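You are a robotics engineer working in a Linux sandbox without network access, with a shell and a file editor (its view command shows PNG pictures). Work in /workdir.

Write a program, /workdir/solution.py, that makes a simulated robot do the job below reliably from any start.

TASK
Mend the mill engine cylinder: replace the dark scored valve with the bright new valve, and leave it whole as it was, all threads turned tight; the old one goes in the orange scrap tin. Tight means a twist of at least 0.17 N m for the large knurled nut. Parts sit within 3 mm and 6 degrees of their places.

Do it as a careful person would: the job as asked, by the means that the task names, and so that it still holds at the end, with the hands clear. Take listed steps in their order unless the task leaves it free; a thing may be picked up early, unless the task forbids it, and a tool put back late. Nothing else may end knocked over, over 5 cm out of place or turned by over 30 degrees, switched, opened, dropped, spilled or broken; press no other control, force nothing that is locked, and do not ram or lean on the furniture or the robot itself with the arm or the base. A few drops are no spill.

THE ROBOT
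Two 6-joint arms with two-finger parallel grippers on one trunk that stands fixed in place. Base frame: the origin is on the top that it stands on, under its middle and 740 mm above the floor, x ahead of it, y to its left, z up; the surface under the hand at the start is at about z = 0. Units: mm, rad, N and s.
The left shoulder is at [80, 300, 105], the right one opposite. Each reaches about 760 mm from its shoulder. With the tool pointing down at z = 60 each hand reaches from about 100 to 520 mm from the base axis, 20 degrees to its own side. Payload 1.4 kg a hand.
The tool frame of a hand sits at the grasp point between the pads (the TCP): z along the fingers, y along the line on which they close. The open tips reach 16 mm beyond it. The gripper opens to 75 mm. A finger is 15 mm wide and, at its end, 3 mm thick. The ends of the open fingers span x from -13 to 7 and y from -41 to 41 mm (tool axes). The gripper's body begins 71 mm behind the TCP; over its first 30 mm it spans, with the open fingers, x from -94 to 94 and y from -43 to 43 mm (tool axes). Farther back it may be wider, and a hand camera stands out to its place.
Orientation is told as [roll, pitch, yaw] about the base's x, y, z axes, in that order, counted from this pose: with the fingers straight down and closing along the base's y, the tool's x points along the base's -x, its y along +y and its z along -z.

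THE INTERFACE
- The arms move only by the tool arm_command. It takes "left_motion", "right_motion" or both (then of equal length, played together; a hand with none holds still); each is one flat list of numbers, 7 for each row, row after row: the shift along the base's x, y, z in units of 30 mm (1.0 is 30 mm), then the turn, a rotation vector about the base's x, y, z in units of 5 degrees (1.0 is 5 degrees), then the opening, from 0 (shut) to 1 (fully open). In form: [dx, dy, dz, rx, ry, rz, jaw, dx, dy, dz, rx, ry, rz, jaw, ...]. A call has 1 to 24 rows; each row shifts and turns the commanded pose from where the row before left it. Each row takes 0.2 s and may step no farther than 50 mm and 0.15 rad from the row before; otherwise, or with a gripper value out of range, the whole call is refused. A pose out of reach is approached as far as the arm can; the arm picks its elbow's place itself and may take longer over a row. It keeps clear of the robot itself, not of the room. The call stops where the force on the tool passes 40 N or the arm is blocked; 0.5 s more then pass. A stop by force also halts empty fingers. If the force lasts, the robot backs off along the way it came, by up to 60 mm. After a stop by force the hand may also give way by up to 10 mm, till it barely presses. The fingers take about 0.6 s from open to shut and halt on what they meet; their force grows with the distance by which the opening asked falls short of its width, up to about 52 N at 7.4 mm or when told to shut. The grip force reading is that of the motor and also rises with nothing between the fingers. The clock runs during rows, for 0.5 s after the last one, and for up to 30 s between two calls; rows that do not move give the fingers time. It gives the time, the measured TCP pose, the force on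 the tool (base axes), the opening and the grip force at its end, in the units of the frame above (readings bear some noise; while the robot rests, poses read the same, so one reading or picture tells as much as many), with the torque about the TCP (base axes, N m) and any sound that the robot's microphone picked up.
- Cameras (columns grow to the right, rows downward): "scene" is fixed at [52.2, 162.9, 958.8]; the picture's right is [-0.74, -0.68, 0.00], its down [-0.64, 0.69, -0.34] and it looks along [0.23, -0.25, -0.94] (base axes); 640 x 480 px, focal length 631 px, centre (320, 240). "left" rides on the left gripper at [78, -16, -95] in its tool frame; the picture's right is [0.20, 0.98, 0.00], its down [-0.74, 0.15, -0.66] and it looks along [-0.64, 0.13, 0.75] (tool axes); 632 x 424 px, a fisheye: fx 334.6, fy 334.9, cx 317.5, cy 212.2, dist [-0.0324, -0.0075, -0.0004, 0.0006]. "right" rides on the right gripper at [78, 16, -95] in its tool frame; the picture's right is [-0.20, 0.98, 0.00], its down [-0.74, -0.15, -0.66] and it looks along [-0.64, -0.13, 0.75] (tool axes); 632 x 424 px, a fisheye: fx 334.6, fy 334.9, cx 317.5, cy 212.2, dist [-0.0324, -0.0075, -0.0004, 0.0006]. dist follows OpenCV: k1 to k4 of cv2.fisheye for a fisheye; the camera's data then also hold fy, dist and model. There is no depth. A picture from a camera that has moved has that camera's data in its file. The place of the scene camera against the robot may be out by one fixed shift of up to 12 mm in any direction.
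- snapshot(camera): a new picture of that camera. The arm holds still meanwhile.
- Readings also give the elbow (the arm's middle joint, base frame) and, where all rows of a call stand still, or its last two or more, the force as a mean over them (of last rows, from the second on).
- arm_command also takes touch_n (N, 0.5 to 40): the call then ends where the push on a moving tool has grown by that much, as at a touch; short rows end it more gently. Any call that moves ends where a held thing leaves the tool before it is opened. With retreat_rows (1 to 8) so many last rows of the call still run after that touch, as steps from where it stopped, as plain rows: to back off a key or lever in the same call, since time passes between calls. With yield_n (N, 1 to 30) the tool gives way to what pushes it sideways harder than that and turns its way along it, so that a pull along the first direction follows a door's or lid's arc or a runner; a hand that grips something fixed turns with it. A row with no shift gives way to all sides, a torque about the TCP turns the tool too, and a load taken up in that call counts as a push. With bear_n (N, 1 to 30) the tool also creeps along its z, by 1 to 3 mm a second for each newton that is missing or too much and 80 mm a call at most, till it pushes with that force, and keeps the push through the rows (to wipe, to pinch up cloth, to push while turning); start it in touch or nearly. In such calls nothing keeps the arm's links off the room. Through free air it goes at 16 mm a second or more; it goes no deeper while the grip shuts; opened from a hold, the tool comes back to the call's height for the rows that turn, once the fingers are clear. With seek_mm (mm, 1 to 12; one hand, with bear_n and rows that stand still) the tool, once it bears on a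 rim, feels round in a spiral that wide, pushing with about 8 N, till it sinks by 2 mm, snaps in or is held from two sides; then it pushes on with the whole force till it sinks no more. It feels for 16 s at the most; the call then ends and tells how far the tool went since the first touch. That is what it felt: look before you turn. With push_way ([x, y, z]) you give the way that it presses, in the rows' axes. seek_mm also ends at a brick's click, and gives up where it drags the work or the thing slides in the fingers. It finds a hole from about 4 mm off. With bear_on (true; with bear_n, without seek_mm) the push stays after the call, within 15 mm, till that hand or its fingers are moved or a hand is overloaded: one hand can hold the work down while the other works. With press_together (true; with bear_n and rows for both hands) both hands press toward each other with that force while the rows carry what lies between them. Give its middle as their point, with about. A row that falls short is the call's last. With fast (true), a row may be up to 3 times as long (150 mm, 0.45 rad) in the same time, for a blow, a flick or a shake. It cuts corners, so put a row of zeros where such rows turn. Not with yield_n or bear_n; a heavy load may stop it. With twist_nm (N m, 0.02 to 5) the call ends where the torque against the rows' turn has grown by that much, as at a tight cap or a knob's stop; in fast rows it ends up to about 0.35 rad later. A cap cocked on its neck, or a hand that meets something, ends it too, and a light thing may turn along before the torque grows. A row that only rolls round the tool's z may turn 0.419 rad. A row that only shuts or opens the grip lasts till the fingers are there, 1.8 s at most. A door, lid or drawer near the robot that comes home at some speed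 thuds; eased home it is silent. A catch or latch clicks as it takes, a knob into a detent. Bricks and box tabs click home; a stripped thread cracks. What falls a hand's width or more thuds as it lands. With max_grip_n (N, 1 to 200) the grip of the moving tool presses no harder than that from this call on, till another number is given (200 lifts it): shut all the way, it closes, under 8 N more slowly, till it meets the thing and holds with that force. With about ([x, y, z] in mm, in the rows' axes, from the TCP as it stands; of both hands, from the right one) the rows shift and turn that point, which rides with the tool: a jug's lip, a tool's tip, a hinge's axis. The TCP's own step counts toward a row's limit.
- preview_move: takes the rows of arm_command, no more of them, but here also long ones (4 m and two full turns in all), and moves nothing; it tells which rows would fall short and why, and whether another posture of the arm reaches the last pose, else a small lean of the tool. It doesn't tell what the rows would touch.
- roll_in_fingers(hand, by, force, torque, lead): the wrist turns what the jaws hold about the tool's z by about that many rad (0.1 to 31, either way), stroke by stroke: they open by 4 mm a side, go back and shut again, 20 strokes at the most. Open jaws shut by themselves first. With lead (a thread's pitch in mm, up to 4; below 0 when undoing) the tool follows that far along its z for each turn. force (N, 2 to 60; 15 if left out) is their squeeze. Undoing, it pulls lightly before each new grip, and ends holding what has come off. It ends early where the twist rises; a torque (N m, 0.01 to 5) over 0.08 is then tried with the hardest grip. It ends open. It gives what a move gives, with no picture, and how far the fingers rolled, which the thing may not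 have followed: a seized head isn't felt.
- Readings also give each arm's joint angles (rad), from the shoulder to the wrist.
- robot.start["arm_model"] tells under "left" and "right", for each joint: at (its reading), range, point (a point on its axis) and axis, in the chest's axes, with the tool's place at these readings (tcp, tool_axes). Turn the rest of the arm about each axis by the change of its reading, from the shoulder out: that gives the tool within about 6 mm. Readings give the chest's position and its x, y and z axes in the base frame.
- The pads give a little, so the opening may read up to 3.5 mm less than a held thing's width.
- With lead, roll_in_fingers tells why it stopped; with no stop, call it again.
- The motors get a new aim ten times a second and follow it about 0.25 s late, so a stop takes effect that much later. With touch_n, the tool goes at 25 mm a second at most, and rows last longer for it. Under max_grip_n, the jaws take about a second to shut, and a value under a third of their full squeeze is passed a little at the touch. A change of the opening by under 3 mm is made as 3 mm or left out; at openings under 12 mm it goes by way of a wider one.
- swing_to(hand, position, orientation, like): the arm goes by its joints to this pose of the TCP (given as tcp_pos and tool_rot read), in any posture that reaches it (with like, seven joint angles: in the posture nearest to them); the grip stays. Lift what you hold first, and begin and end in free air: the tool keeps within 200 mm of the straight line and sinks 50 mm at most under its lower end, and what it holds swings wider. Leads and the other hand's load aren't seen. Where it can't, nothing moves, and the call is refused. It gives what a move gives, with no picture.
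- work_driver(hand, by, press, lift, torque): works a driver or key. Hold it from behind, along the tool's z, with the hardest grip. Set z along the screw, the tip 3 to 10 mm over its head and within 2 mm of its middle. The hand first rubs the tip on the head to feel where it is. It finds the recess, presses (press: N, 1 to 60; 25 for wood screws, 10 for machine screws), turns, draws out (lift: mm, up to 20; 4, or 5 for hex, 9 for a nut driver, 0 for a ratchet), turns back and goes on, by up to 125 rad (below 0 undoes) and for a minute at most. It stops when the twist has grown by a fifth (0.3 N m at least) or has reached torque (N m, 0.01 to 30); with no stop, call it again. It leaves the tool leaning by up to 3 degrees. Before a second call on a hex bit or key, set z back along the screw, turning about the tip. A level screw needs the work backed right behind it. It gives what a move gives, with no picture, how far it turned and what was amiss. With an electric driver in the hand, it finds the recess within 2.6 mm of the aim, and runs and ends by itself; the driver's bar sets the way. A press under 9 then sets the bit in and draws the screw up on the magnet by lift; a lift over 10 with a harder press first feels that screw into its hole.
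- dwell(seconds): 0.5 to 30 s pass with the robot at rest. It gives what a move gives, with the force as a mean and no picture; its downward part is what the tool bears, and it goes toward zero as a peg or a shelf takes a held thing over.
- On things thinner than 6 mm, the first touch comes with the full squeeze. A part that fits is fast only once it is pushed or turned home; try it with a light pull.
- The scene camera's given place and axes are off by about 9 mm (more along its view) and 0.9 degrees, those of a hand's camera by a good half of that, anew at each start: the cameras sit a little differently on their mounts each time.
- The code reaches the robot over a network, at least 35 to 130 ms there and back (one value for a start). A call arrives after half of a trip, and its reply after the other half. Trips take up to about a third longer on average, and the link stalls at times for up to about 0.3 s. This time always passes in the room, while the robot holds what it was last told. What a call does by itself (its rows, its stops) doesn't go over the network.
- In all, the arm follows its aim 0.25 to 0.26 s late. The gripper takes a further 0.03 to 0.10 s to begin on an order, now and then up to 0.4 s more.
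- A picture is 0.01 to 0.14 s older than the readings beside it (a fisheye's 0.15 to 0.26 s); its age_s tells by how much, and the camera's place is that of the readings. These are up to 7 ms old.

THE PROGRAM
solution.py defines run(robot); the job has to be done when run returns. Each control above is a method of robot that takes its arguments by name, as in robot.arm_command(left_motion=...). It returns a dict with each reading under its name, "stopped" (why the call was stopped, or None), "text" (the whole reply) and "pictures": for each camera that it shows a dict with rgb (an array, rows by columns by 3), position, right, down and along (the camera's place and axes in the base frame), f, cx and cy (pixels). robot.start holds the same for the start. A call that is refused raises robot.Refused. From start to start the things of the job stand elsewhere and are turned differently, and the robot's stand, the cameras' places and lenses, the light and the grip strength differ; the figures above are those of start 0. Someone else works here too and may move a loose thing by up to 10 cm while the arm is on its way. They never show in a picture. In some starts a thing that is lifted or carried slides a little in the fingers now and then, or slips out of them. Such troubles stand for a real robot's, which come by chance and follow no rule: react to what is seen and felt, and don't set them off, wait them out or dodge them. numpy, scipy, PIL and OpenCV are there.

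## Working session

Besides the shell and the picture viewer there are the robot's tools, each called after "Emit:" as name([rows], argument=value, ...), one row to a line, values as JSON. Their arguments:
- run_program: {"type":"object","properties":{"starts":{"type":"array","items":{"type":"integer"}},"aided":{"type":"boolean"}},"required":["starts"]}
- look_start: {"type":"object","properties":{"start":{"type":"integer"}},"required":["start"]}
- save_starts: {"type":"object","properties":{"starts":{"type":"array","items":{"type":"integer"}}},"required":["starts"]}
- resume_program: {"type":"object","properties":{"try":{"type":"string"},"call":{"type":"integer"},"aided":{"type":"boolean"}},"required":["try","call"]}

Start 0 reads:
time_s: 0.0
left_tcp_pos: [397.9, 295.4, 123.0]
left_tool_rot: [-0.007, 0.014, 0.002]
left_ft_force: [0.1, -0.3, 0.0]
left_torque: [0.01, -0.02, -0.01]
left_finger_gap: 74.9
left_gripper_force: 0.1
left_joint angles: [0.009, 0.445, 0.0, 1.288, 1.422, 1.564, 0.01]
left_elbow: [193.9, 299.0, 343.0]
right_tcp_pos: [398.8, -295.6, 126.5]
right_tool_rot: [0.007, 0.024, 0.002]
right_ft_force: [0.1, -0.7, -0.2]
right_torque: [-0.01, 0.02, -0.04]
right_finger_gap: 74.9
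right_gripper_force: 0.0
right_joint angles: [0.009, 0.463, 0.0, 1.251, 1.452, 1.564, 0.007]
right_elbow: [198.1, -299.2, 341.2]
chest position: [0.1, 0.0, 105.0]
chest axes: [[1.0, 0.0, 0.0], [0.0, 1.0, 0.0], [0.0, 0.0, 1.0]]
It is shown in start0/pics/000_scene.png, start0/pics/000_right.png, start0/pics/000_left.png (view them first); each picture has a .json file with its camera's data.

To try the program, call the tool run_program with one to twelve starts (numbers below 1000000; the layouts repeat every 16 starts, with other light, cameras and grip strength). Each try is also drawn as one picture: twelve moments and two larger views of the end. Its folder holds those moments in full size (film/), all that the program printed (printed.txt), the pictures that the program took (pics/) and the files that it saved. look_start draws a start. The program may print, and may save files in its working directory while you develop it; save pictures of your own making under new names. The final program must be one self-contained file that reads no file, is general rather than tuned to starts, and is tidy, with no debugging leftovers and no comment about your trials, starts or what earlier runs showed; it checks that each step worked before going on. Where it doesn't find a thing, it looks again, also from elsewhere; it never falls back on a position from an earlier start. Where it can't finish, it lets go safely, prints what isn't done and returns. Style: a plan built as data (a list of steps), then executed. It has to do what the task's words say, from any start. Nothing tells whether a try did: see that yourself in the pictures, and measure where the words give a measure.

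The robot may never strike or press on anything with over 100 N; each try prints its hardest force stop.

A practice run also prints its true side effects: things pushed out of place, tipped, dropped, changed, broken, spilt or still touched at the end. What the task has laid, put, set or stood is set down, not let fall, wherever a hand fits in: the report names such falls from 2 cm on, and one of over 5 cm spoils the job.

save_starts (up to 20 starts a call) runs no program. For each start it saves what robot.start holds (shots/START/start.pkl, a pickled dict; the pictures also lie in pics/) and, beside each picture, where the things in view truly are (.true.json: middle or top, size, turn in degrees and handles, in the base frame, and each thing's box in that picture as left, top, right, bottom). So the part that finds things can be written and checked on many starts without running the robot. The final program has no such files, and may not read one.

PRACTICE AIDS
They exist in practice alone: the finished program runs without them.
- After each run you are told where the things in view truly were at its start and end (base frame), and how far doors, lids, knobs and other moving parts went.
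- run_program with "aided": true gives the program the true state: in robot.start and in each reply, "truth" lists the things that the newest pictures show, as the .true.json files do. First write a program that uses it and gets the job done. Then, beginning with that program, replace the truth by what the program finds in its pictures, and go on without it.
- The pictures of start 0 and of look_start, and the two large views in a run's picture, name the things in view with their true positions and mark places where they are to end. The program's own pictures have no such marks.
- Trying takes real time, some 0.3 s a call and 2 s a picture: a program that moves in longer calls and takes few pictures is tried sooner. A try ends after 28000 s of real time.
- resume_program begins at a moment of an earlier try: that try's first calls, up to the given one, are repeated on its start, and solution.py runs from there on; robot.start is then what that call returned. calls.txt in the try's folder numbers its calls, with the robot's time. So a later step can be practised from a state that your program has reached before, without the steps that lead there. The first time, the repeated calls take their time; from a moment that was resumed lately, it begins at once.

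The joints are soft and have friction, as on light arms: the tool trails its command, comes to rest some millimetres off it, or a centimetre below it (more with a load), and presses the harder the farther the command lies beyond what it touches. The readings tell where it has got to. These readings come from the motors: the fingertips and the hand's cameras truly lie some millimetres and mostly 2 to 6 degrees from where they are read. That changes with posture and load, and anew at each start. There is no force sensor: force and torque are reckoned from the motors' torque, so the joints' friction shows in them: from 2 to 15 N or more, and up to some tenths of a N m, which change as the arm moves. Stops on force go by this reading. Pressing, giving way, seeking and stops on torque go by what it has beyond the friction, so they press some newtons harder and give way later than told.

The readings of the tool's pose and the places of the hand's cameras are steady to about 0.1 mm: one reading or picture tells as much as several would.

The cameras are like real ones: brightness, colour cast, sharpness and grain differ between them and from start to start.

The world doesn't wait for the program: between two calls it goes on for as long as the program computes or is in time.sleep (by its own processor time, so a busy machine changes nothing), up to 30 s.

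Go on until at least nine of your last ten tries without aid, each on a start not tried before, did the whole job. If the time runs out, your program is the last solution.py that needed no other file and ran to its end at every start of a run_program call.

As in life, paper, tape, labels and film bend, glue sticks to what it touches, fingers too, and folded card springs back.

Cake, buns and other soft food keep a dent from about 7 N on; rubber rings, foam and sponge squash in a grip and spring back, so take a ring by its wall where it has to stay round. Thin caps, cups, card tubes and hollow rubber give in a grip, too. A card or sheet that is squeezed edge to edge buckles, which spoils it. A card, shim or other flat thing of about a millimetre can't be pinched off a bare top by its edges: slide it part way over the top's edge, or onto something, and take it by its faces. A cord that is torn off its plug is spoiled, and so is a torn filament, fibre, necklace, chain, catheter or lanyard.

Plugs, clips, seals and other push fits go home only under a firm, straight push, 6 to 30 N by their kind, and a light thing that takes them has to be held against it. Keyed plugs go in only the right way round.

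```bash
cd /workdir; ls -laR . | head -50; cat start0/pics/*.json; nproc; free -g; python3 -V
```

```text
.:
total 16
drwxr-xr-x  4 agent agent 4096 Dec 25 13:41 .
drwxr-xr-x 22 root  root  4096 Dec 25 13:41 ..
drwxr-xr-x  2 agent agent 4096 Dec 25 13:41 pics
drwxr-xr-x  3 agent agent 4096 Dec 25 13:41 start0

./pics:
total 8
drwxr-xr-x 2 agent agent 4096 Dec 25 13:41 .
drwxr-xr-x 4 agent agent 4096 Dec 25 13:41 ..

./start0:
total 12
drwxr-xr-x 3 agent agent 4096 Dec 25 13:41 .
drwxr-xr-x 4 agent agent 4096 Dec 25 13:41 ..
drwxr-xr-x 2 agent agent 4096 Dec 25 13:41 pics

./start0/pics:
total 1220
drwxr-xr-x 2 agent agent   4096 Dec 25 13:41 .
drwxr-xr-x 3 agent agent   4096 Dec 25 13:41 ..
-rw-r--r-- 1 agent agent    272 Jan  1  1970 000_left.json
-rw-r--r-- 1 agent agent 378162 Jan  1  1970 000_left.png
-rw-r--r-- 1 agent agent    275 Jan  1  1970 000_right.json
-rw-r--r-- 1 agent agent 334061 Jan  1  1970 000_right.png
-rw-r--r-- 1 agent agent    190 Jan  1  1970 000_scene.json
-rw-r--r-- 1 agent agent 510175 Jan  1  1970 000_scene.png
{"position": [321.8, 280.7, 219.2], "right": [-0.205, 0.9787, -0.0025], "down": [0.7483, 0.1585, 0.6441], "along": [0.6307, 0.1301, -0.765], "f": 334.6, "cx": 317.5, "cy": 212.2, "fy": 334.9, "dist": [-0.0324, -0.0075, -0.0004, 0.0006], "model": "fisheye", "age_s": 0.162}{"position": [324.4, -279.5, 223.9], "right": [0.2018, 0.9794, 0.0015], "down": [0.7558, -0.1568, 0.6358], "along": [0.6229, -0.1271, -0.7718], "f": 334.6, "cx": 317.5, "cy": 212.2, "fy": 334.9, "dist": [-0.0324, -0.0075, -0.0004, 0.0006], "model": "fisheye", "age_s": 0.217}{"position": [52.2, 162.9, 958.8], "right": [-0.736, -0.677, 0.0], "down": [-0.6364, 0.6919, -0.341], "along": [0.2309, -0.251, -0.9401], "f": 631.2, "cx": 320.0, "cy": 240.0, "age_s": 0.12}2
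               total        used        free      shared  buff/cache   available
Mem:               3           0           3           0           0           3
Swap:              0           0           0
Python 3.13.15
```

View /workdir/start0/pics/000_scene.png

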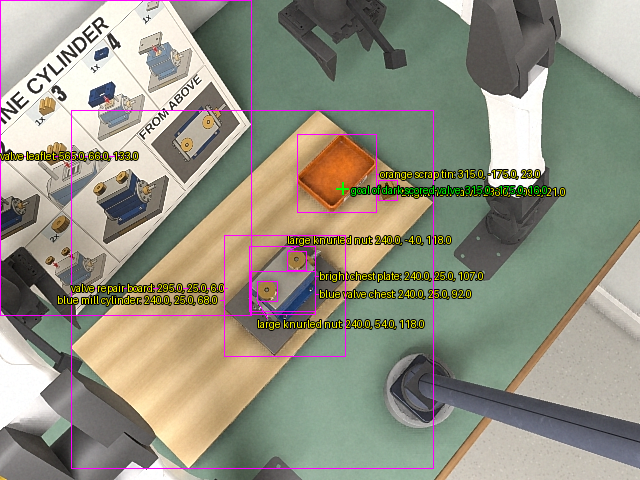

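View /workdir/start0/pics/000_right.png

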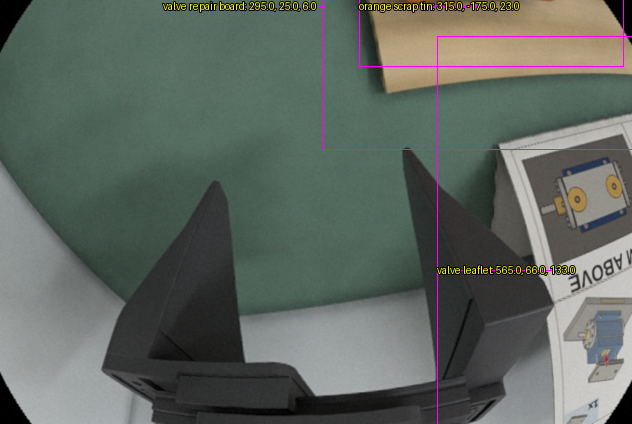

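View /workdir/start0/pics/000_left.png

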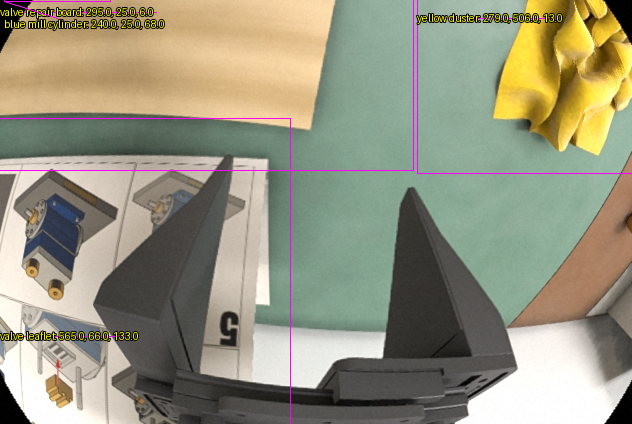

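Emit:
save_starts(starts=[0,1,2,3,4,5,6,7,8,9,10,11,12,13,14,15])

```text
shots/0: start.pkl, pics/000_scene.true.json, pics/000_right.true.json, pics/000_left.true.json
shots/1: start.pkl, pics/000_scene.true.json, pics/000_right.true.json, pics/000_left.true.json
shots/2: start.pkl, pics/000_scene.true.json, pics/000_right.true.json, pics/000_left.true.json
shots/3: start.pkl, pics/000_scene.true.json, pics/000_right.true.json, pics/000_left.true.json
shots/4: start.pkl, pics/000_scene.true.json, pics/000_right.true.json, pics/000_left.true.json
shots/5: start.pkl, pics/000_scene.true.json, pics/000_right.true.json, pics/000_left.true.json
shots/6: start.pkl, pics/000_scene.true.json, pics/000_right.true.json, pics/000_left.true.json
shots/7: start.pkl, pics/000_scene.true.json, pics/000_right.true.json, pics/000_left.true.json
shots/8: start.pkl, pics/000_scene.true.json, pics/000_right.true.json, pics/000_left.true.json
shots/9: start.pkl, pics/000_scene.true.json, pics/000_right.true.json, pics/000_left.true.json
shots/10: start.pkl, pics/000_scene.true.json, pics/000_right.true.json, pics/000_left.true.json
shots/11: start.pkl, pics/000_scene.true.json, pics/000_right.true.json, pics/000_left.true.json
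shots/12: start.pkl, pics/000_scene.true.json, pics/000_right.true.json, pics/000_left.true.json
shots/13: start.pkl, pics/000_scene.true.json, pics/000_right.true.json, pics/000_left.true.json
shots/14: start.pkl, pics/000_scene.true.json, pics/000_right.true.json, pics/000_left.true.json
shots/15: start.pkl, pics/000_scene.true.json, pics/000_right.true.json, pics/000_left.true.json
```

```bash
cd /workdir; ls -R shots/0; cat shots/0/pics/000_scene.true.json; echo; python3 -c "
import pickle
d=pickle.load(open('shots/0/start.pkl','rb'))
for k,v in d.items():
    if k=='pictures':
        for c,p in v.items(): print(c,{a:(b if a!='rgb' else b.shape) for a,b in p.items()})
    else: print(k,v)
"
```

```text
shots/0:
pics
start.pkl

shots/0/pics:
000_left.json
000_left.png
000_left.true.json
000_right.json
000_right.png
000_right.true.json
000_scene.json
000_scene.png
000_scene.true.json
{"time_s": 0.0, "things": [{"name": "bright new valve", "centre": [236.0, -209.0, 21.0], "size": [24.0, 22.0, 17.0], "yaw": 66.0, "tilt": 0, "foot_top_z": [12.0, 29.0], "box": [378, 180, 397, 200]}, {"name": "blue valve chest", "centre": [240.0, 25.0, 92.0], "size": [78.0, 50.0, 20.0], "yaw": -90.0, "tilt": 0, "foot_top_z": [82.0, 102.0], "box": [250, 271, 315, 314]}, {"name": "bright chest plate", "centre": [240.0, 25.0, 107.0], "size": [78.0, 50.0, 10.0], "yaw": -90.0, "tilt": 0, "foot_top_z": [102.0, 112.0], "box": [249, 246, 315, 311]}, {"name": "large knurled nut", "centre": [240.0, 54.0, 118.0], "size": [25.0, 25.0, 13.0], "yaw": -90.0, "tilt": 0, "foot_top_z": [112.0, 125.0], "box": [257, 281, 277, 301]}, {"name": "large knurled nut", "centre": [240.0, -4.0, 118.0], "size": [25.0, 25.0, 13.0], "yaw": -90.0, "tilt": 0, "foot_top_z": [112.0, 125.0], "box": [287, 251, 306, 270]}, {"name":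 "orange scrap tin", "top": [315.0, -175.0, 16.0], "size": [96.0, 66.0], "yaw": -90.0}, {"name": "orange scrap tin", "centre": [315.0, -175.0, 23.0], "size": [110.0, 80.0, 22.0], "yaw": -90.0, "tilt": 0, "foot_top_z": [12.0, 34.0], "box": [297, 134, 376, 212]}, {"name": "yellow duster", "centre": [279.0, 506.0, 13.0], "corners": [[178.0, 590.0, 1.0], [166.0, 430.0, 1.0], [383.0, 436.0, 1.0], [379.0, 591.0, 1.0]], "top_z": 46.0, "own_corners": [[166.0, 430.0, 1.0], [383.0, 436.0, 1.0], [379.0, 591.0, 1.0], [178.0, 590.0, 1.0]], "lies_open": 0.4}, {"name": "valve leaflet", "centre": [565.0, 66.0, 133.0], "size": [420.0, 193.0, 265.0], "yaw": -85.0, "tilt": 0, "foot_top_z": [0.0, 265.0], "box": [0, 0, 251, 315]}, {"name": "valve repair board", "centre": [295.0, 25.0, 6.0], "size": [540.0, 250.0, 12.0], "yaw": -90.0, "tilt": 0, "foot_top_z": [0.0, 12.0], "box": [71, 110, 433, 468]}, {"name": "blue mill cylinder", "centre": [240.0, 25.0, 68.0], "size": [156.0, 104.0, 111.0], "yaw": -90.0, "tilt": 0, "foot_top_z": [12.0, 123.0], "box": [224, 235, 345, 356]}]}
stopped None
text time_s: 0.0
left_tcp_pos: [397.9, 295.4, 123.0]
left_tool_rot: [-0.007, 0.014, 0.002]
left_ft_force: [0.1, -0.3, 0.0]
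left_torque: [0.01, -0.02, -0.01]
left_finger_gap: 74.9
left_gripper_force: 0.1
left_joint angles: [0.009, 0.445, 0.0, 1.288, 1.422, 1.564, 0.01]
left_elbow: [193.9, 299.0, 343.0]
right_tcp_pos: [398.8, -295.6, 126.5]
right_tool_rot: [0.007, 0.024, 0.002]
right_ft_force: [0.1, -0.7, -0.2]
right_torque: [-0.01, 0.02, -0.04]
right_finger_gap: 74.9
right_gripper_force: 0.0
right_joint angles: [0.009, 0.463, 0.0, 1.251, 1.452, 1.564, 0.007]
right_elbow: [198.1, -299.2, 341.2]
chest position: [0.1, 0.0, 105.0]
chest axes: [[1.0, 0.0, 0.0], [0.0, 1.0, 0.0], [0.0, 0.0, 1.0]]
time_s 0.0
left_tcp_pos [397.9, 295.4, 123.0]
left_tool_rot [-0.007, 0.014, 0.002]
left_ft_force [0.1, -0.3, 0.0]
left_torque [0.01, -0.02, -0.01]
left_finger_gap 74.9
left_gripper_force 0.1
left_joint angles [0.009, 0.445, 0.0, 1.288, 1.422, 1.564, 0.01]
left_elbow [193.9, 299.0, 343.0]
right_tcp_pos [398.8, -295.6, 126.5]
right_tool_rot [0.007, 0.024, 0.002]
right_ft_force [0.1, -0.7, -0.2]
right_torque [-0.01, 0.02, -0.04]
right_finger_gap 74.9
right_gripper_force 0.0
right_joint angles [0.009, 0.463, 0.0, 1.251, 1.452, 1.564, 0.007]
right_elbow [198.1, -299.2, 341.2]
chest position [0.1, 0.0, 105.0]
chest axes [[1.0, 0.0, 0.0], [0.0, 1.0, 0.0], [0.0, 0.0, 1.0]]
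scene {'position': array([ 52.2, 162.9, 958.8]), 'right': array([-0.736, -0.677,  0.   ]), 'down': array([-0.6364,  0.6919, -0.341 ]), 'along': array([ 0.2309, -0.251 , -0.9401]), 'f': 631.2, 'cx': 320.0, 'cy': 240.0, 'age_s': 0.12, 'rgb': (480, 640, 3)}
right {'position': array([ 324.4, -279.5,  223.9]), 'right': array([0.2018, 0.9794, 0.0015]), 'down': array([ 0.7558, -0.1568,  0.6358]), 'along': array([ 0.6229, -0.1271, -0.7718]), 'f': 334.6, 'cx': 317.5, 'cy': 212.2, 'fy': 334.9, 'dist': array([-0.0324, -0.0075, -0.0004,  0.0006]), 'model': 'fisheye', 'age_s': 0.217, 'rgb': (424, 632, 3)}
left {'position': array([321.8, 280.7, 219.2]), 'right': array([-0.205 ,  0.9787, -0.0025]), 'down': array([0.7483, 0.1585, 0.6441]), 'along': array([ 0.6307,  0.1301, -0.765 ]), 'f': 334.6, 'cx': 317.5, 'cy': 212.2, 'fy': 334.9, 'dist': array([-0.0324, -0.0075, -0.0004,  0.0006]), 'model': 'fisheye', 'age_s': 0.162, 'rgb': (424, 632, 3)}
arm_model {'left': {'at': [0.00873, 0.44523, 0.0, 1.28893, 1.42175, 1.56399, 0.011], 'range': [[-2.58309, 3.01942], [-1.53589, 2.05949], [0.0, 0.0], [0.03491, 3.05433], [-1.53589, 1.53589], [0.03491, 3.10669], [-2.05949, 2.05949]], 'point': [[60.0, 300.0, -40.9], [80.0, 299.8, 0.0], [80.0, 299.8, 0.0], [193.7, 298.8, 238.3], [445.2, 296.6, 257.7], [483.6, 296.3, 183.1], [443.6, 296.4, 148.4]], 'axis': [[0.0, 0.0, -1.0], [0.0088, 1.0, 0.0], [0.0, 0.0, 0.0], [0.0088, 1.0, 0.0], [0.0088, 1.0, 0.0], [0.9999, -0.0088, -0.0142], [0.0142, 0.0067, 0.9999]], 'slides': [False, False, False, False, False, False, False], 'tcp': [397.8, 295.4, 18.0], 'tool_axes': [[-0.9999, -0.0022, 0.0143], [-0.0023, 1.0, -0.0066], [-0.0142, -0.0067, -0.9999]]}, 'right': {'at': [0.0089, 0.46234, 0.0, 1.2521, 1.45211, 1.56434, 0.00733], 'range': [[-2.58309, 3.01942], [-1.53589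, 2.05949], [0.0, 0.0], [0.03491, 3.05433], [-1.53589, 1.53589], [0.03491, 3.10669], [-2.05949, 2.05949]], 'point': [[60.0, -300.0, -40.9], [80.0, -299.8, 0.0], [80.0, -299.8, 0.0], [197.8, -298.7, 236.3], [448.8, -296.5, 260.6], [486.4, -296.2, 185.7], [446.1, -296.3, 151.4]], 'axis': [[0.0, 0.0, 1.0], [-0.009, 1.0, 0.0], [0.0, 0.0, 0.0], [-0.009, 1.0, 0.0], [-0.009, 1.0, 0.0], [-0.9996, -0.009, 0.0251], [-0.0251, 0.0062, -0.9997]], 'slides': [False, False, False, False, False, False, False], 'tcp': [398.8, -295.6, 21.5], 'tool_axes': [[-0.9997, -0.0017, 0.0251], [-0.0015, 1.0, 0.0063], [-0.0251, 0.0062, -0.9997]]}}
```

```bash
cd /workdir; python3 -c "
from PIL import Image
for k in range(4):
    im=Image.new('RGB',(1280,960))
    for i in range(4):
        im.paste(Image.open(f'shots/{4*k+i}/pics/000_scene.png'),((i%2)*640,(i//2)*480))
    im.save(f'/tmp/m{k}.png')
"; pip list 2>/dev/null
```

```text
(no output)
```

View /tmp/m0.png

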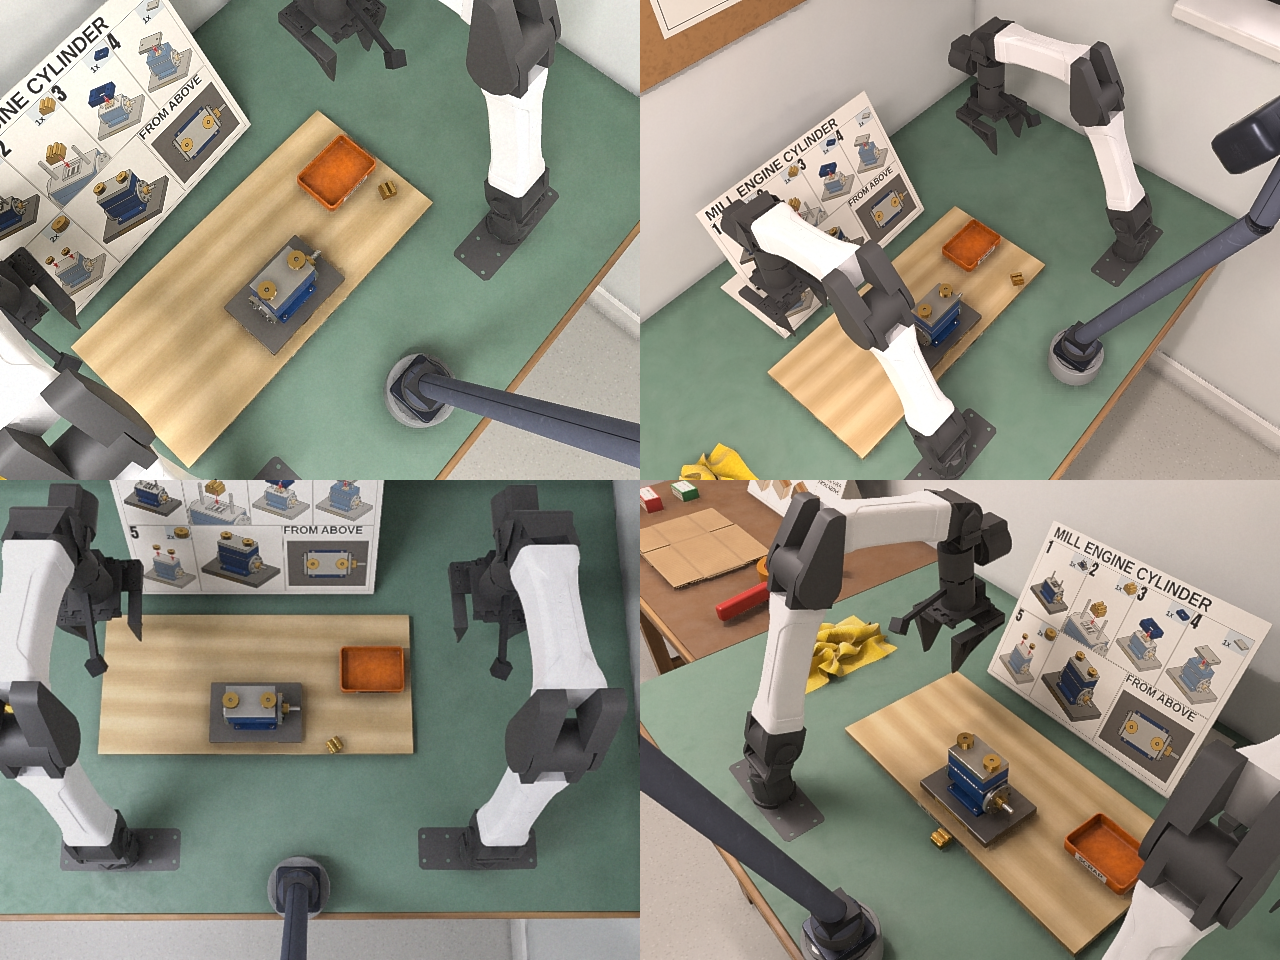

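View /tmp/m1.png

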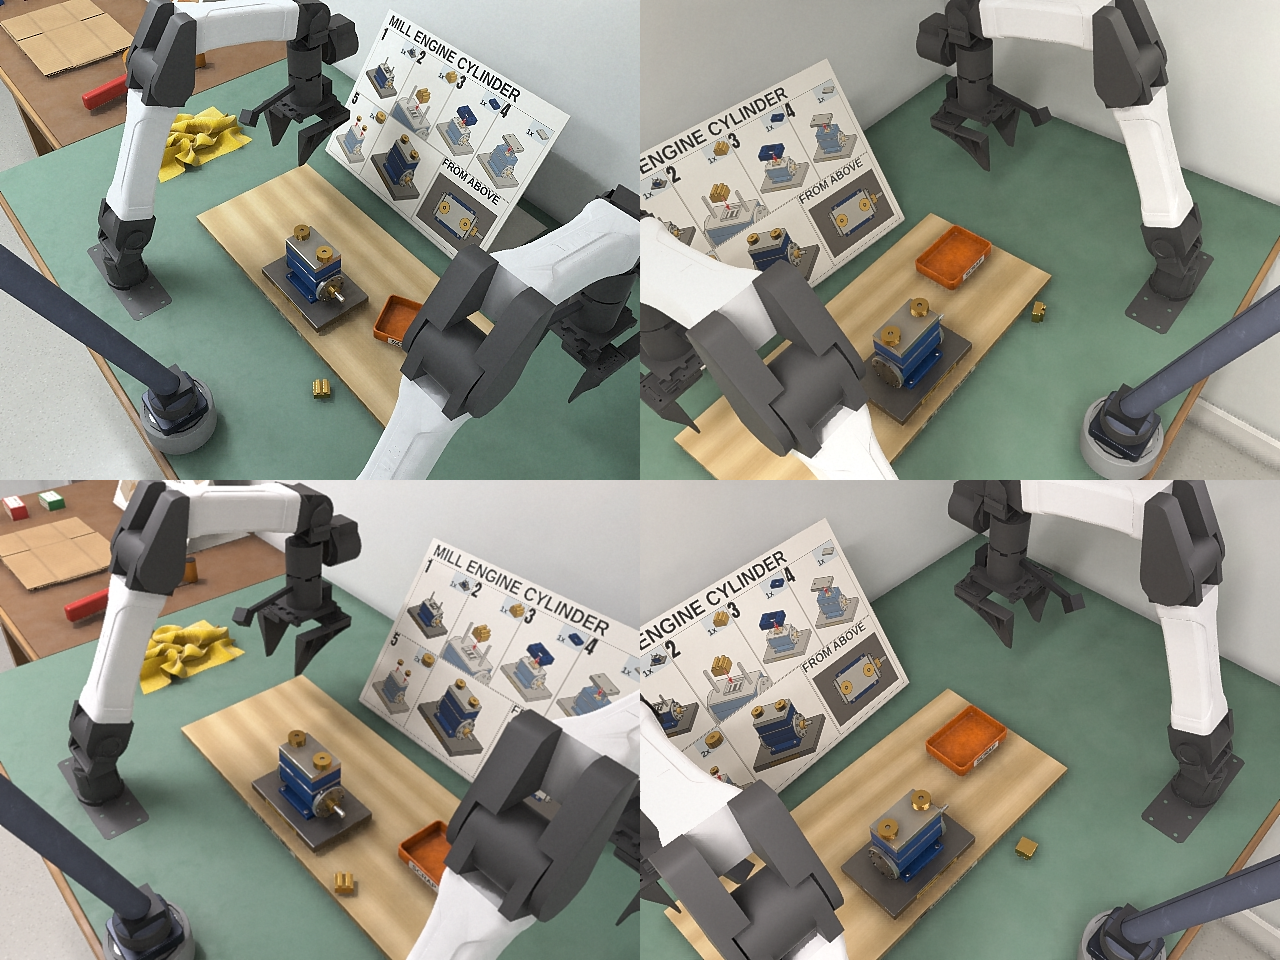

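```bash
cd /workdir; python3 -c "
import json,pickle
for s in range(16):
    t=json.load(open(f'shots/{s}/pics/000_scene.true.json'))['things']
    d=pickle.load(open(f'shots/{s}/start.pkl','rb'))
    print('--',s,d['left_tcp_pos'],d['right_tcp_pos'],d['pictures']['scene']['position'],d['chest position'])
    for x in t:
        if 'centre' in x and x['name'] not in ('blue valve chest','large knurled nut','bright chest plate'): print('   ',x['name'],x['centre'],x.get('size'),x.get('yaw'))
"
```

```text
-- 0 [397.9, 295.4, 123.0] [398.8, -295.6, 126.5] [ 52.2 162.9 958.8] [0.1, 0.0, 105.0]
    bright new valve [236.0, -209.0, 21.0] [24.0, 22.0, 17.0] 66.0
    orange scrap tin [315.0, -175.0, 23.0] [110.0, 80.0, 22.0] -90.0
    yellow duster [279.0, 506.0, 13.0] None None
    valve leaflet [565.0, 66.0, 133.0] [420.0, 193.0, 265.0] -85.0
    valve repair board [295.0, 25.0, 6.0] [540.0, 250.0, 12.0] -90.0
    blue mill cylinder [240.0, 25.0, 68.0] [156.0, 104.0, 111.0] -90.0
-- 1 [396.6, 295.0, 111.1] [398.7, -296.5, 118.4] [-194.2  609.8 1148.2] [0.0, -0.0, 104.9]
    bright new valve [191.0, -72.0, 21.0] [24.0, 22.0, 17.0] -36.0
    valve repair board [295.0, 125.0, 6.0] [540.0, 250.0, 12.0] -90.0
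    valve leaflet [556.0, 118.0, 133.0] [420.0, 193.0, 265.0] -88.0
    blue mill cylinder [240.0, 125.0, 68.0] [156.0, 104.0, 111.0] -90.0
    orange scrap tin [315.0, -75.0, 23.0] [110.0, 80.0, 22.0] -90.0
    yellow duster [279.0, 606.0, 13.0] None None
-- 2 [397.0, 295.1, 112.9] [396.0, -295.8, 119.7] [  95.3  -24.3 1020.3] [0.1, -0.1, 104.9]
    bright new valve [234.0, -60.0, 21.0] [24.0, 22.0, 17.0] -56.0
    orange scrap tin [365.0, -125.0, 23.0] [110.0, 80.0, 22.0] -90.0
    valve repair board [345.0, 75.0, 6.0] [540.0, 250.0, 12.0] -90.0
    blue mill cylinder [290.0, 75.0, 68.0] [156.0, 104.0, 111.0] -90.0
    yellow duster [329.0, 556.0, 13.0] None None
    valve leaflet [609.0, 77.0, 133.0] [420.0, 193.0, 265.0] -90.0
-- 3 [394.9, 294.9, 116.3] [398.0, -295.4, 118.9] [-154.8 -429.9  818. ] [-0.1, -0.0, 105.1]
    bright new valve [204.0, 56.0, 9.0] [24.0, 22.0, 17.0] -177.0
    orange scrap tin [365.0, -125.0, 23.0] [110.0, 80.0, 22.0] -90.0
    valve repair board [345.0, 75.0, 6.0] [540.0, 250.0, 12.0] -90.0
    blue mill cylinder [290.0, 75.0, 68.0] [156.0, 104.0, 111.0] -90.0
    yellow duster [329.0, 556.0, 13.0] None None
    valve leaflet [619.0, 103.0, 133.0] [420.0, 193.0, 265.0] -89.0
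-- 4 [396.9, 295.6, 114.5] [395.4, -295.9, 121.2] [-106.9 -494.9  857.5] [-0.0, -0.1, 105.2]
    bright new valve [187.0, -82.0, 9.0] [24.0, 22.0, 17.0] -33.0
    orange scrap tin [361.0, -89.0, 23.0] [110.0, 80.0, 22.0] -62.0
    valve repair board [345.0, 75.0, 6.0] [540.0, 250.0, 12.0] -90.0
    blue mill cylinder [290.0, 75.0, 68.0] [156.0, 104.0, 111.0] -90.0
    valve leaflet [621.0, 149.0, 133.0] [420.0, 193.0, 265.0] -91.0
    yellow duster [329.0, 556.0, 13.0] None None
-- 5 [396.7, 294.9, 113.0] [396.7, -295.3, 119.5] [-80.  450.8 808.4] [-0.1, 0.1, 105.1]
    bright new valve [197.0, -118.0, 11.0] [24.0, 22.0, 17.0] 110.0
    orange scrap tin [365.0, -125.0, 23.0] [110.0, 80.0, 22.0] -90.0
    valve repair board [345.0, 75.0, 6.0] [540.0, 250.0, 12.0] -90.0
    blue mill cylinder [290.0, 75.0, 68.0] [156.0, 104.0, 111.0] -90.0
    yellow duster [329.0, 556.0, 13.0] None None
    valve leaflet [613.0, 42.0, 133.0] [420.0, 193.0, 265.0] -94.0
-- 6 [397.6, 295.3, 106.6] [398.2, -295.8, 123.1] [ -97.3 -466.7  737.7] [-0.0, -0.0, 105.0]
    bright new valve [239.0, -67.0, 21.0] [24.0, 22.0, 17.0] 142.0
    orange scrap tin [365.0, -125.0, 23.0] [110.0, 80.0, 22.0] -90.0
    valve repair board [345.0, 75.0, 6.0] [540.0, 250.0, 12.0] -90.0
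    blue mill cylinder [290.0, 75.0, 68.0] [156.0, 104.0, 111.0] -90.0
    yellow duster [329.0, 556.0, 13.0] None None
    valve leaflet [612.0, 23.0, 133.0] [420.0, 193.0, 265.0] -88.0
-- 7 [396.2, 295.2, 120.9] [397.2, -295.7, 126.6] [-74.3 375.1 838.4] [-0.0, -0.0, 104.9]
    bright new valve [181.0, -44.0, 9.0] [24.0, 22.0, 17.0] 11.0
    orange scrap tin [365.0, -125.0, 23.0] [110.0, 80.0, 22.0] -90.0
    valve repair board [345.0, 75.0, 6.0] [540.0, 250.0, 12.0] -90.0
    blue mill cylinder [290.0, 75.0, 68.0] [156.0, 104.0, 111.0] -90.0
    yellow duster [329.0, 556.0, 13.0] None None
    valve leaflet [615.0, 51.0, 133.0] [420.0, 193.0, 265.0] -86.0
-- 8 [396.2, 295.5, 112.4] [396.4, -295.9, 119.2] [-73.3 396.4 878.6] [-0.0, -0.1, 105.0]
    bright new valve [192.0, -10.0, 9.0] [24.0, 22.0, 17.0] 102.0
    orange scrap tin [365.0, -125.0, 23.0] [110.0, 80.0, 22.0] -90.0
    valve repair board [345.0, 75.0, 6.0] [540.0, 250.0, 12.0] -90.0
    blue mill cylinder [290.0, 75.0, 68.0] [156.0, 104.0, 111.0] -90.0
    yellow duster [329.0, 556.0, 13.0] None None
    valve leaflet [624.0, 67.0, 133.0] [420.0, 193.0, 265.0] -92.0
-- 9 [396.5, 295.2, 113.1] [396.6, -296.4, 119.9] [  -1.7  122.2 1004.4] [0.1, 0.1, 104.9]
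    bright new valve [208.0, -19.0, 15.0] [24.0, 22.0, 17.0] -138.0
    orange scrap tin [357.0, -78.0, 23.0] [110.0, 80.0, 22.0] 170.0
    valve repair board [345.0, 75.0, 6.0] [540.0, 250.0, 12.0] -90.0
    blue mill cylinder [290.0, 75.0, 68.0] [156.0, 104.0, 111.0] -90.0
    yellow duster [329.0, 556.0, 13.0] None None
    valve leaflet [617.0, 80.0, 133.0] [420.0, 193.0, 265.0] -91.0
-- 10 [396.8, 295.3, 113.4] [398.5, -295.2, 119.4] [ 73.4 824.  486.2] [-0.1, 0.1, 105.0]
    bright new valve [243.0, 16.0, 21.0] [24.0, 22.0, 17.0] 50.0
    valve repair board [345.0, 125.0, 6.0] [540.0, 250.0, 12.0] -90.0
    blue mill cylinder [290.0, 125.0, 68.0] [156.0, 104.0, 111.0] -90.0
    valve leaflet [611.0, 170.0, 133.0] [420.0, 193.0, 265.0] -95.0
    orange scrap tin [365.0, -75.0, 23.0] [110.0, 80.0, 22.0] -90.0
    yellow duster [329.0, 606.0, 13.0] None None
-- 11 [396.7, 295.7, 112.8] [397.4, -295.4, 119.1] [-227.5 -512.   745.4] [0.1, -0.1, 105.0]
    bright new valve [130.0, -130.0, 21.0] [24.0, 22.0, 17.0] -99.0
    orange scrap tin [265.0, -175.0, 23.0] [110.0, 80.0, 22.0] -90.0
    valve leaflet [512.0, 64.0, 133.0] [420.0, 193.0, 265.0] -87.0
    yellow duster [229.0, 506.0, 13.0] None None
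    valve repair board [245.0, 25.0, 6.0] [540.0, 250.0, 12.0] -90.0
    blue mill cylinder [190.0, 25.0, 68.0] [156.0, 104.0, 111.0] -90.0
-- 12 [398.0, 295.5, 113.4] [396.1, -295.0, 120.2] [  65.5 -240.1 1001.7] [-0.1, 0.1, 105.1]
    bright new valve [222.0, -71.0, 21.0] [24.0, 22.0, 17.0] -17.0
    orange scrap tin [365.0, -125.0, 23.0] [110.0, 80.0, 22.0] -90.0
    valve repair board [345.0, 75.0, 6.0] [540.0, 250.0, 12.0] -90.0
    blue mill cylinder [290.0, 75.0, 68.0] [156.0, 104.0, 111.0] -90.0
    valve leaflet [618.0, 111.0, 133.0] [420.0, 193.0, 265.0] -89.0
    yellow duster [329.0, 556.0, 13.0] None None
-- 13 [397.6, 295.1, 112.3] [396.5, -295.6, 119.1] [ -40.  -447.3  819.7] [0.1, 0.3, 105.1]
    bright new valve [293.0, -31.0, 21.0] [24.0, 22.0, 17.0] 78.0
    orange scrap tin [365.0, -125.0, 23.0] [110.0, 80.0, 22.0] -90.0
    valve repair board [345.0, 75.0, 6.0] [540.0, 250.0, 12.0] -90.0
    blue mill cylinder [290.0, 75.0, 68.0] [156.0, 104.0, 111.0] -90.0
    yellow duster [329.0, 556.0, 13.0] None None
    valve leaflet [621.0, 96.0, 133.0] [420.0, 193.0, 265.0] -91.0
-- 14 [399.1, 294.7, 121.0] [393.6, -294.9, 121.7] [ -23.8 -409.5  908.9] [-0.1, -0.2, 105.2]
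    bright new valve [228.0, -97.0, 21.0] [24.0, 22.0, 17.0] 62.0
    valve repair board [345.0, 125.0, 6.0] [540.0, 250.0, 12.0] -90.0
    blue mill cylinder [290.0, 125.0, 68.0] [156.0, 104.0, 111.0] -90.0
    valve leaflet [610.0, 139.0, 133.0] [420.0, 193.0, 265.0] -88.0
    orange scrap tin [356.0, -26.0, 23.0] [110.0, 80.0, 22.0] -3.0
    yellow duster [329.0, 606.0, 13.0] None None
-- 15 [393.5, 295.5, 122.2] [398.7, -295.2, 126.5] [-171.3  212.9 1432.4] [0.1, 0.1, 104.9]
    bright new valve [129.0, 16.0, 9.0] [24.0, 22.0, 17.0] -61.0
    valve leaflet [554.0, 300.0, 133.0] [420.0, 193.0, 265.0] -88.0
    valve repair board [295.0, 175.0, 6.0] [540.0, 250.0, 12.0] -90.0
    blue mill cylinder [240.0, 175.0, 68.0] [156.0, 104.0, 111.0] -90.0
    orange scrap tin [315.0, -25.0, 23.0] [110.0, 80.0, 22.0] -90.0
    yellow duster [279.0, 656.0, 13.0] None None
```

View /tmp/m2.png

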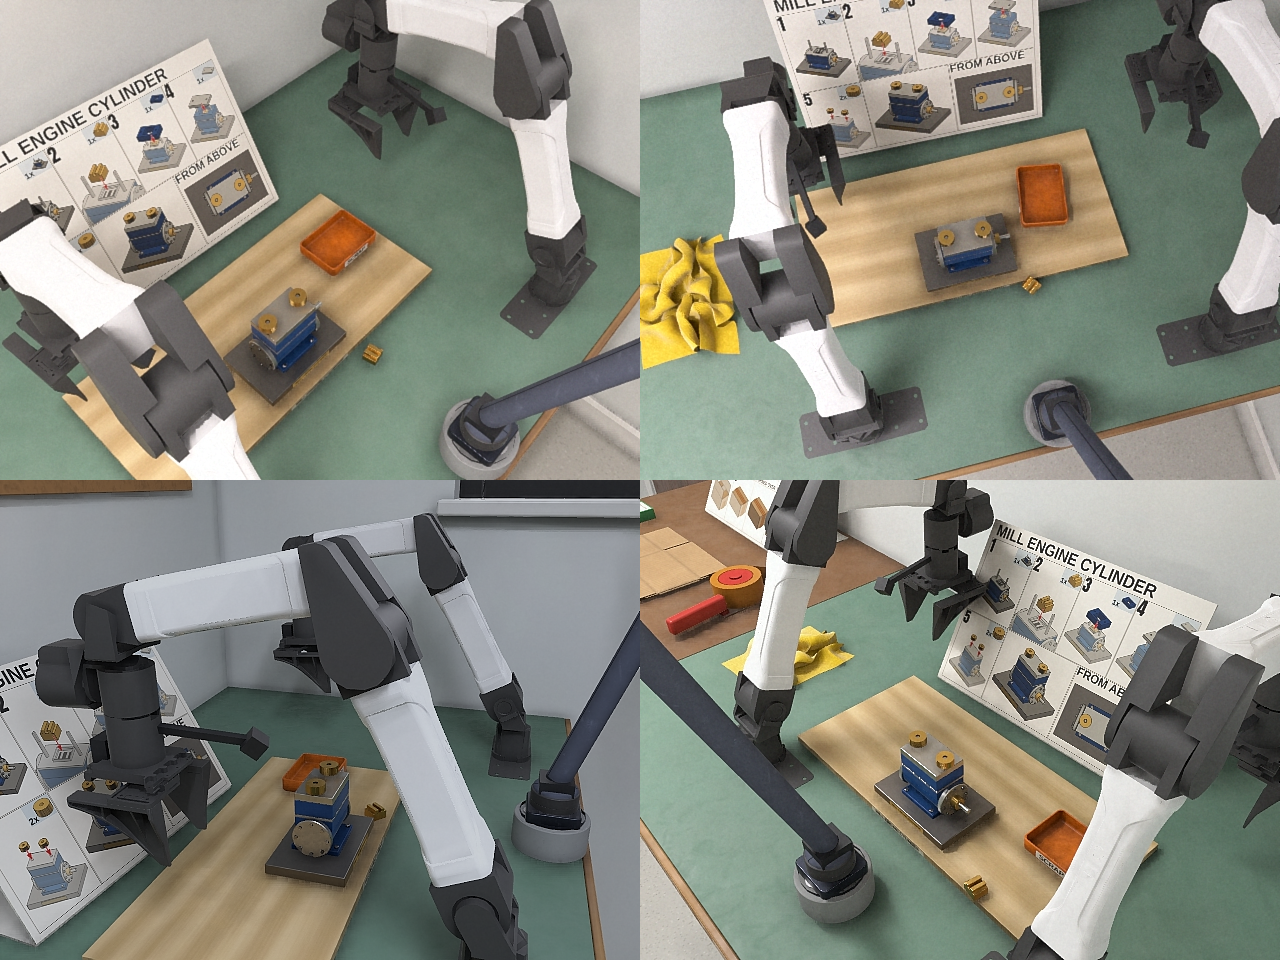

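View /tmp/m3.png

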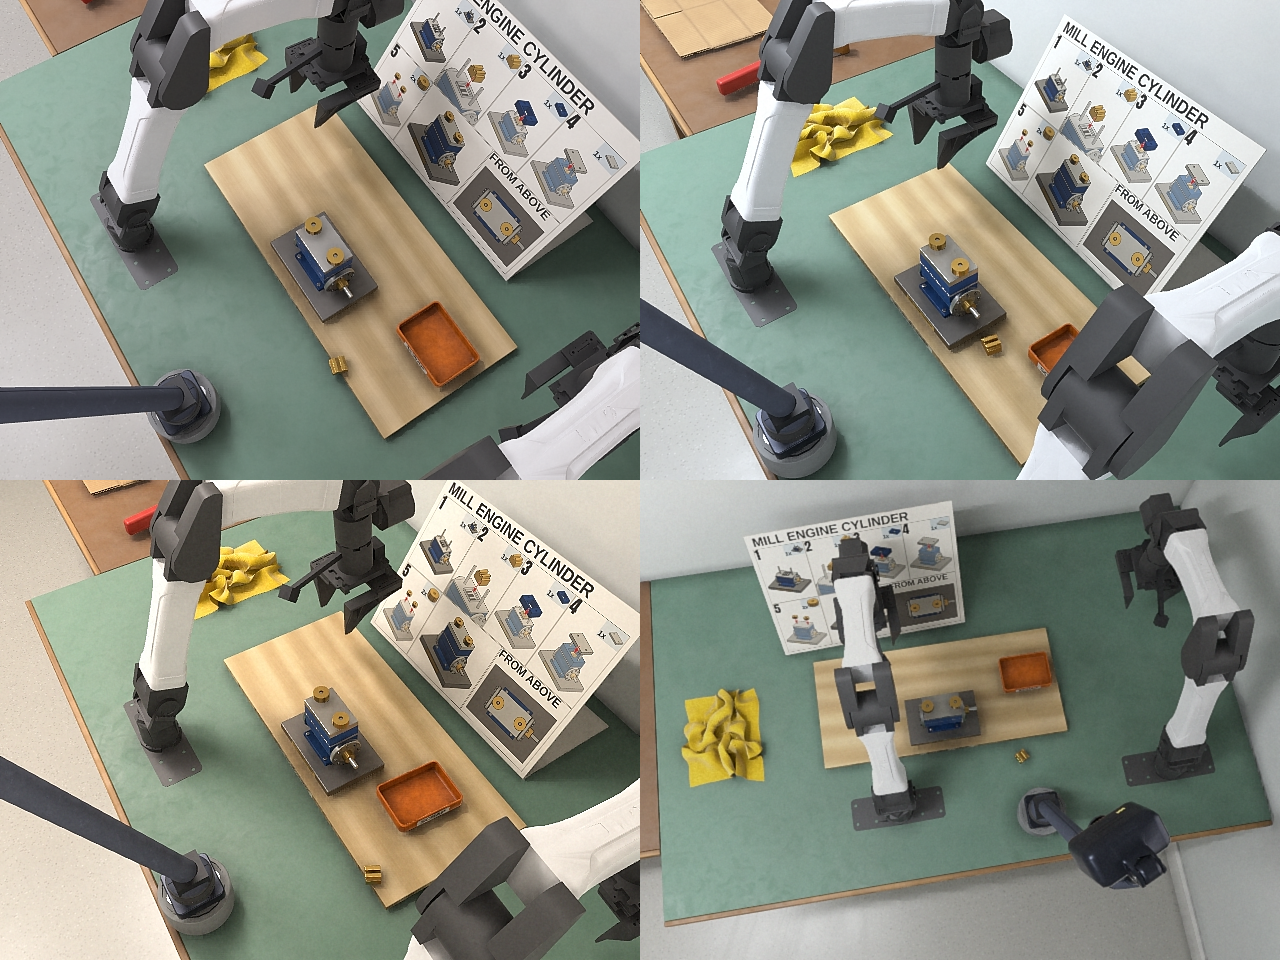

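```bash
cd /workdir; python3 -c "
import json,pickle
for s in range(16):
    t=json.load(open(f'shots/{s}/pics/000_scene.true.json'))['things']
    for x in t:
        if x['name']=='bright new valve': print(s,x)
"; python3 -c "import cv2,scipy,numpy,PIL;print(cv2.__version__,scipy.__version__,numpy.__version__,PIL.__version__)"; python3 -c "import matplotlib" ; python3 -c "import torch"; python3 -c "import mujoco"; which gcc g++
```

```text
0 {'name': 'bright new valve', 'centre': [236.0, -209.0, 21.0], 'size': [24.0, 22.0, 17.0], 'yaw': 66.0, 'tilt': 0, 'foot_top_z': [12.0, 29.0], 'box': [378, 180, 397, 200]}
1 {'name': 'bright new valve', 'centre': [191.0, -72.0, 21.0], 'size': [24.0, 22.0, 17.0], 'yaw': -36.0, 'tilt': 0, 'foot_top_z': [12.0, 29.0], 'box': [370, 272, 384, 286]}
2 {'name': 'bright new valve', 'centre': [234.0, -60.0, 21.0], 'size': [24.0, 22.0, 17.0], 'yaw': -56.0, 'tilt': 0, 'foot_top_z': [12.0, 29.0], 'box': [325, 256, 344, 274]}
3 {'name': 'bright new valve', 'centre': [204.0, 56.0, 9.0], 'size': [24.0, 22.0, 17.0], 'yaw': -177.0, 'tilt': 0, 'foot_top_z': [0.0, 17.0], 'box': [290, 348, 312, 371]}
4 {'name': 'bright new valve', 'centre': [187.0, -82.0, 9.0], 'size': [24.0, 22.0, 17.0], 'yaw': -33.0, 'tilt': 0, 'foot_top_z': [0.0, 17.0], 'box': [313, 379, 330, 399]}
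5 {'name': 'bright new valve', 'centre': [197.0, -118.0, 11.0], 'size': [24.0, 22.0, 17.0], 'yaw': 110.0, 'tilt': 90, 'foot_top_z': [0.0, 22.0], 'box': [391, 301, 406, 323]}
6 {'name': 'bright new valve', 'centre': [239.0, -67.0, 21.0], 'size': [24.0, 22.0, 17.0], 'yaw': 142.0, 'tilt': 0, 'foot_top_z': [12.0, 29.0], 'box': [334, 391, 354, 413]}
7 {'name': 'bright new valve', 'centre': [181.0, -44.0, 9.0], 'size': [24.0, 22.0, 17.0], 'yaw': 11.0, 'tilt': 180, 'foot_top_z': [0.0, 17.0], 'box': [375, 357, 398, 380]}
8 {'name': 'bright new valve', 'centre': [192.0, -10.0, 9.0], 'size': [24.0, 22.0, 17.0], 'yaw': 102.0, 'tilt': 0, 'foot_top_z': [0.0, 17.0], 'box': [362, 344, 383, 366]}
9 {'name': 'bright new valve', 'centre': [208.0, -19.0, 15.0], 'size': [24.0, 22.0, 17.0], 'yaw': -138.0, 'tilt': 31, 'foot_top_z': [-1.0, 30.0], 'box': [382, 275, 401, 295]}
10 {'name': 'bright new valve', 'centre': [243.0, 16.0, 21.0], 'size': [24.0, 22.0, 17.0], 'yaw': 50.0, 'tilt': 0, 'foot_top_z': [12.0, 29.0], 'box': [364, 322, 386, 341]}
11 {'name': 'bright new valve', 'centre': [130.0, -130.0, 21.0], 'size': [24.0, 22.0, 17.0], 'yaw': -99.0, 'tilt': 0, 'foot_top_z': [12.0, 29.0], 'box': [324, 395, 348, 421]}
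12 {'name': 'bright new valve', 'centre': [222.0, -71.0, 21.0], 'size': [24.0, 22.0, 17.0], 'yaw': -17.0, 'tilt': 0, 'foot_top_z': [12.0, 29.0], 'box': [329, 356, 348, 375]}
13 {'name': 'bright new valve', 'centre': [293.0, -31.0, 21.0], 'size': [24.0, 22.0, 17.0], 'yaw': 78.0, 'tilt': 0, 'foot_top_z': [12.0, 29.0], 'box': [341, 334, 362, 356]}
14 {'name': 'bright new valve', 'centre': [228.0, -97.0, 21.0], 'size': [24.0, 22.0, 17.0], 'yaw': 62.0, 'tilt': 0, 'foot_top_z': [12.0, 29.0], 'box': [364, 385, 382, 405]}
15 {'name': 'bright new valve', 'centre': [129.0, 16.0, 9.0], 'size': [24.0, 22.0, 17.0], 'yaw': -61.0, 'tilt': 0, 'foot_top_z': [0.0, 17.0], 'box': [374, 269, 389, 284]}
4.12.0 1.16.1 2.3.5 12.3.0Traceback (most recent call last):
  File "<string>", line 1, in <module>
    import matplotlib
ModuleNotFoundError: No module named 'matplotlib'
Traceback (most recent call last):
  File "<string>", line 1, in <module>
    import torch
ModuleNotFoundError: No module named 'torch'
which: no gcc in (/usr/local/sbin:/usr/local/bin:/usr/sbin:/usr/bin:/sbin:/bin)
which: no g++ in (/usr/local/sbin:/usr/local/bin:/usr/sbin:/usr/bin:/sbin:/bin)
```

Emit:
save_starts(starts=[16,21,23,25,37,39,1005,500007])

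```text
shots/16: start.pkl, pics/000_scene.true.json, pics/000_right.true.json, pics/000_left.true.json
shots/21: start.pkl, pics/000_scene.true.json, pics/000_right.true.json, pics/000_left.true.json
shots/23: start.pkl, pics/000_scene.true.json, pics/000_right.true.json, pics/000_left.true.json
shots/25: start.pkl, pics/000_scene.true.json, pics/000_right.true.json, pics/000_left.true.json
shots/37: start.pkl, pics/000_scene.true.json, pics/000_right.true.json, pics/000_left.true.json
shots/39: start.pkl, pics/000_scene.true.json, pics/000_right.true.json, pics/000_left.true.json
shots/1005: start.pkl, pics/000_scene.true.json, pics/000_right.true.json, pics/000_left.true.json
shots/500007: start.pkl, pics/000_scene.true.json, pics/000_right.true.json, pics/000_left.true.json
```

```bash
cd /workdir; cat > solution.py <<'EOF'
import numpy as np, time, pickle
from scipy.spatial.transform import Rotation as Rot
def run(robot):
    print([m for m in dir(robot) if not m.startswith('_')])
    s=robot.start
    print(s.keys())
    r=robot.arm_command(left_motion=[0,0,1,0,0,0,1]*4)
    print(r['text']); print(r.keys(), r['pictures'].keys())
    r=robot.dwell(seconds=1)
    print(r['text']); print(r.keys(), r['pictures'].keys())
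    r=robot.preview_move(left_motion=[-158/30,-270/30,-1,0,0,0,1])
    print(r)
    r=robot.arm_command(left_motion=[-158/300,-270/300,-0.1,0,0,0,1]*10)
    print(r['text'])
    r=robot.snapshot(camera='left')
    print(r['text']); print(r.keys(), r['pictures'].keys())
    r=robot.snapshot(camera='scene')
    print(r['text']); print(r.keys(), r['pictures'].keys()); print(r.get('truth'))
EOF
```

```text
(no output)
```

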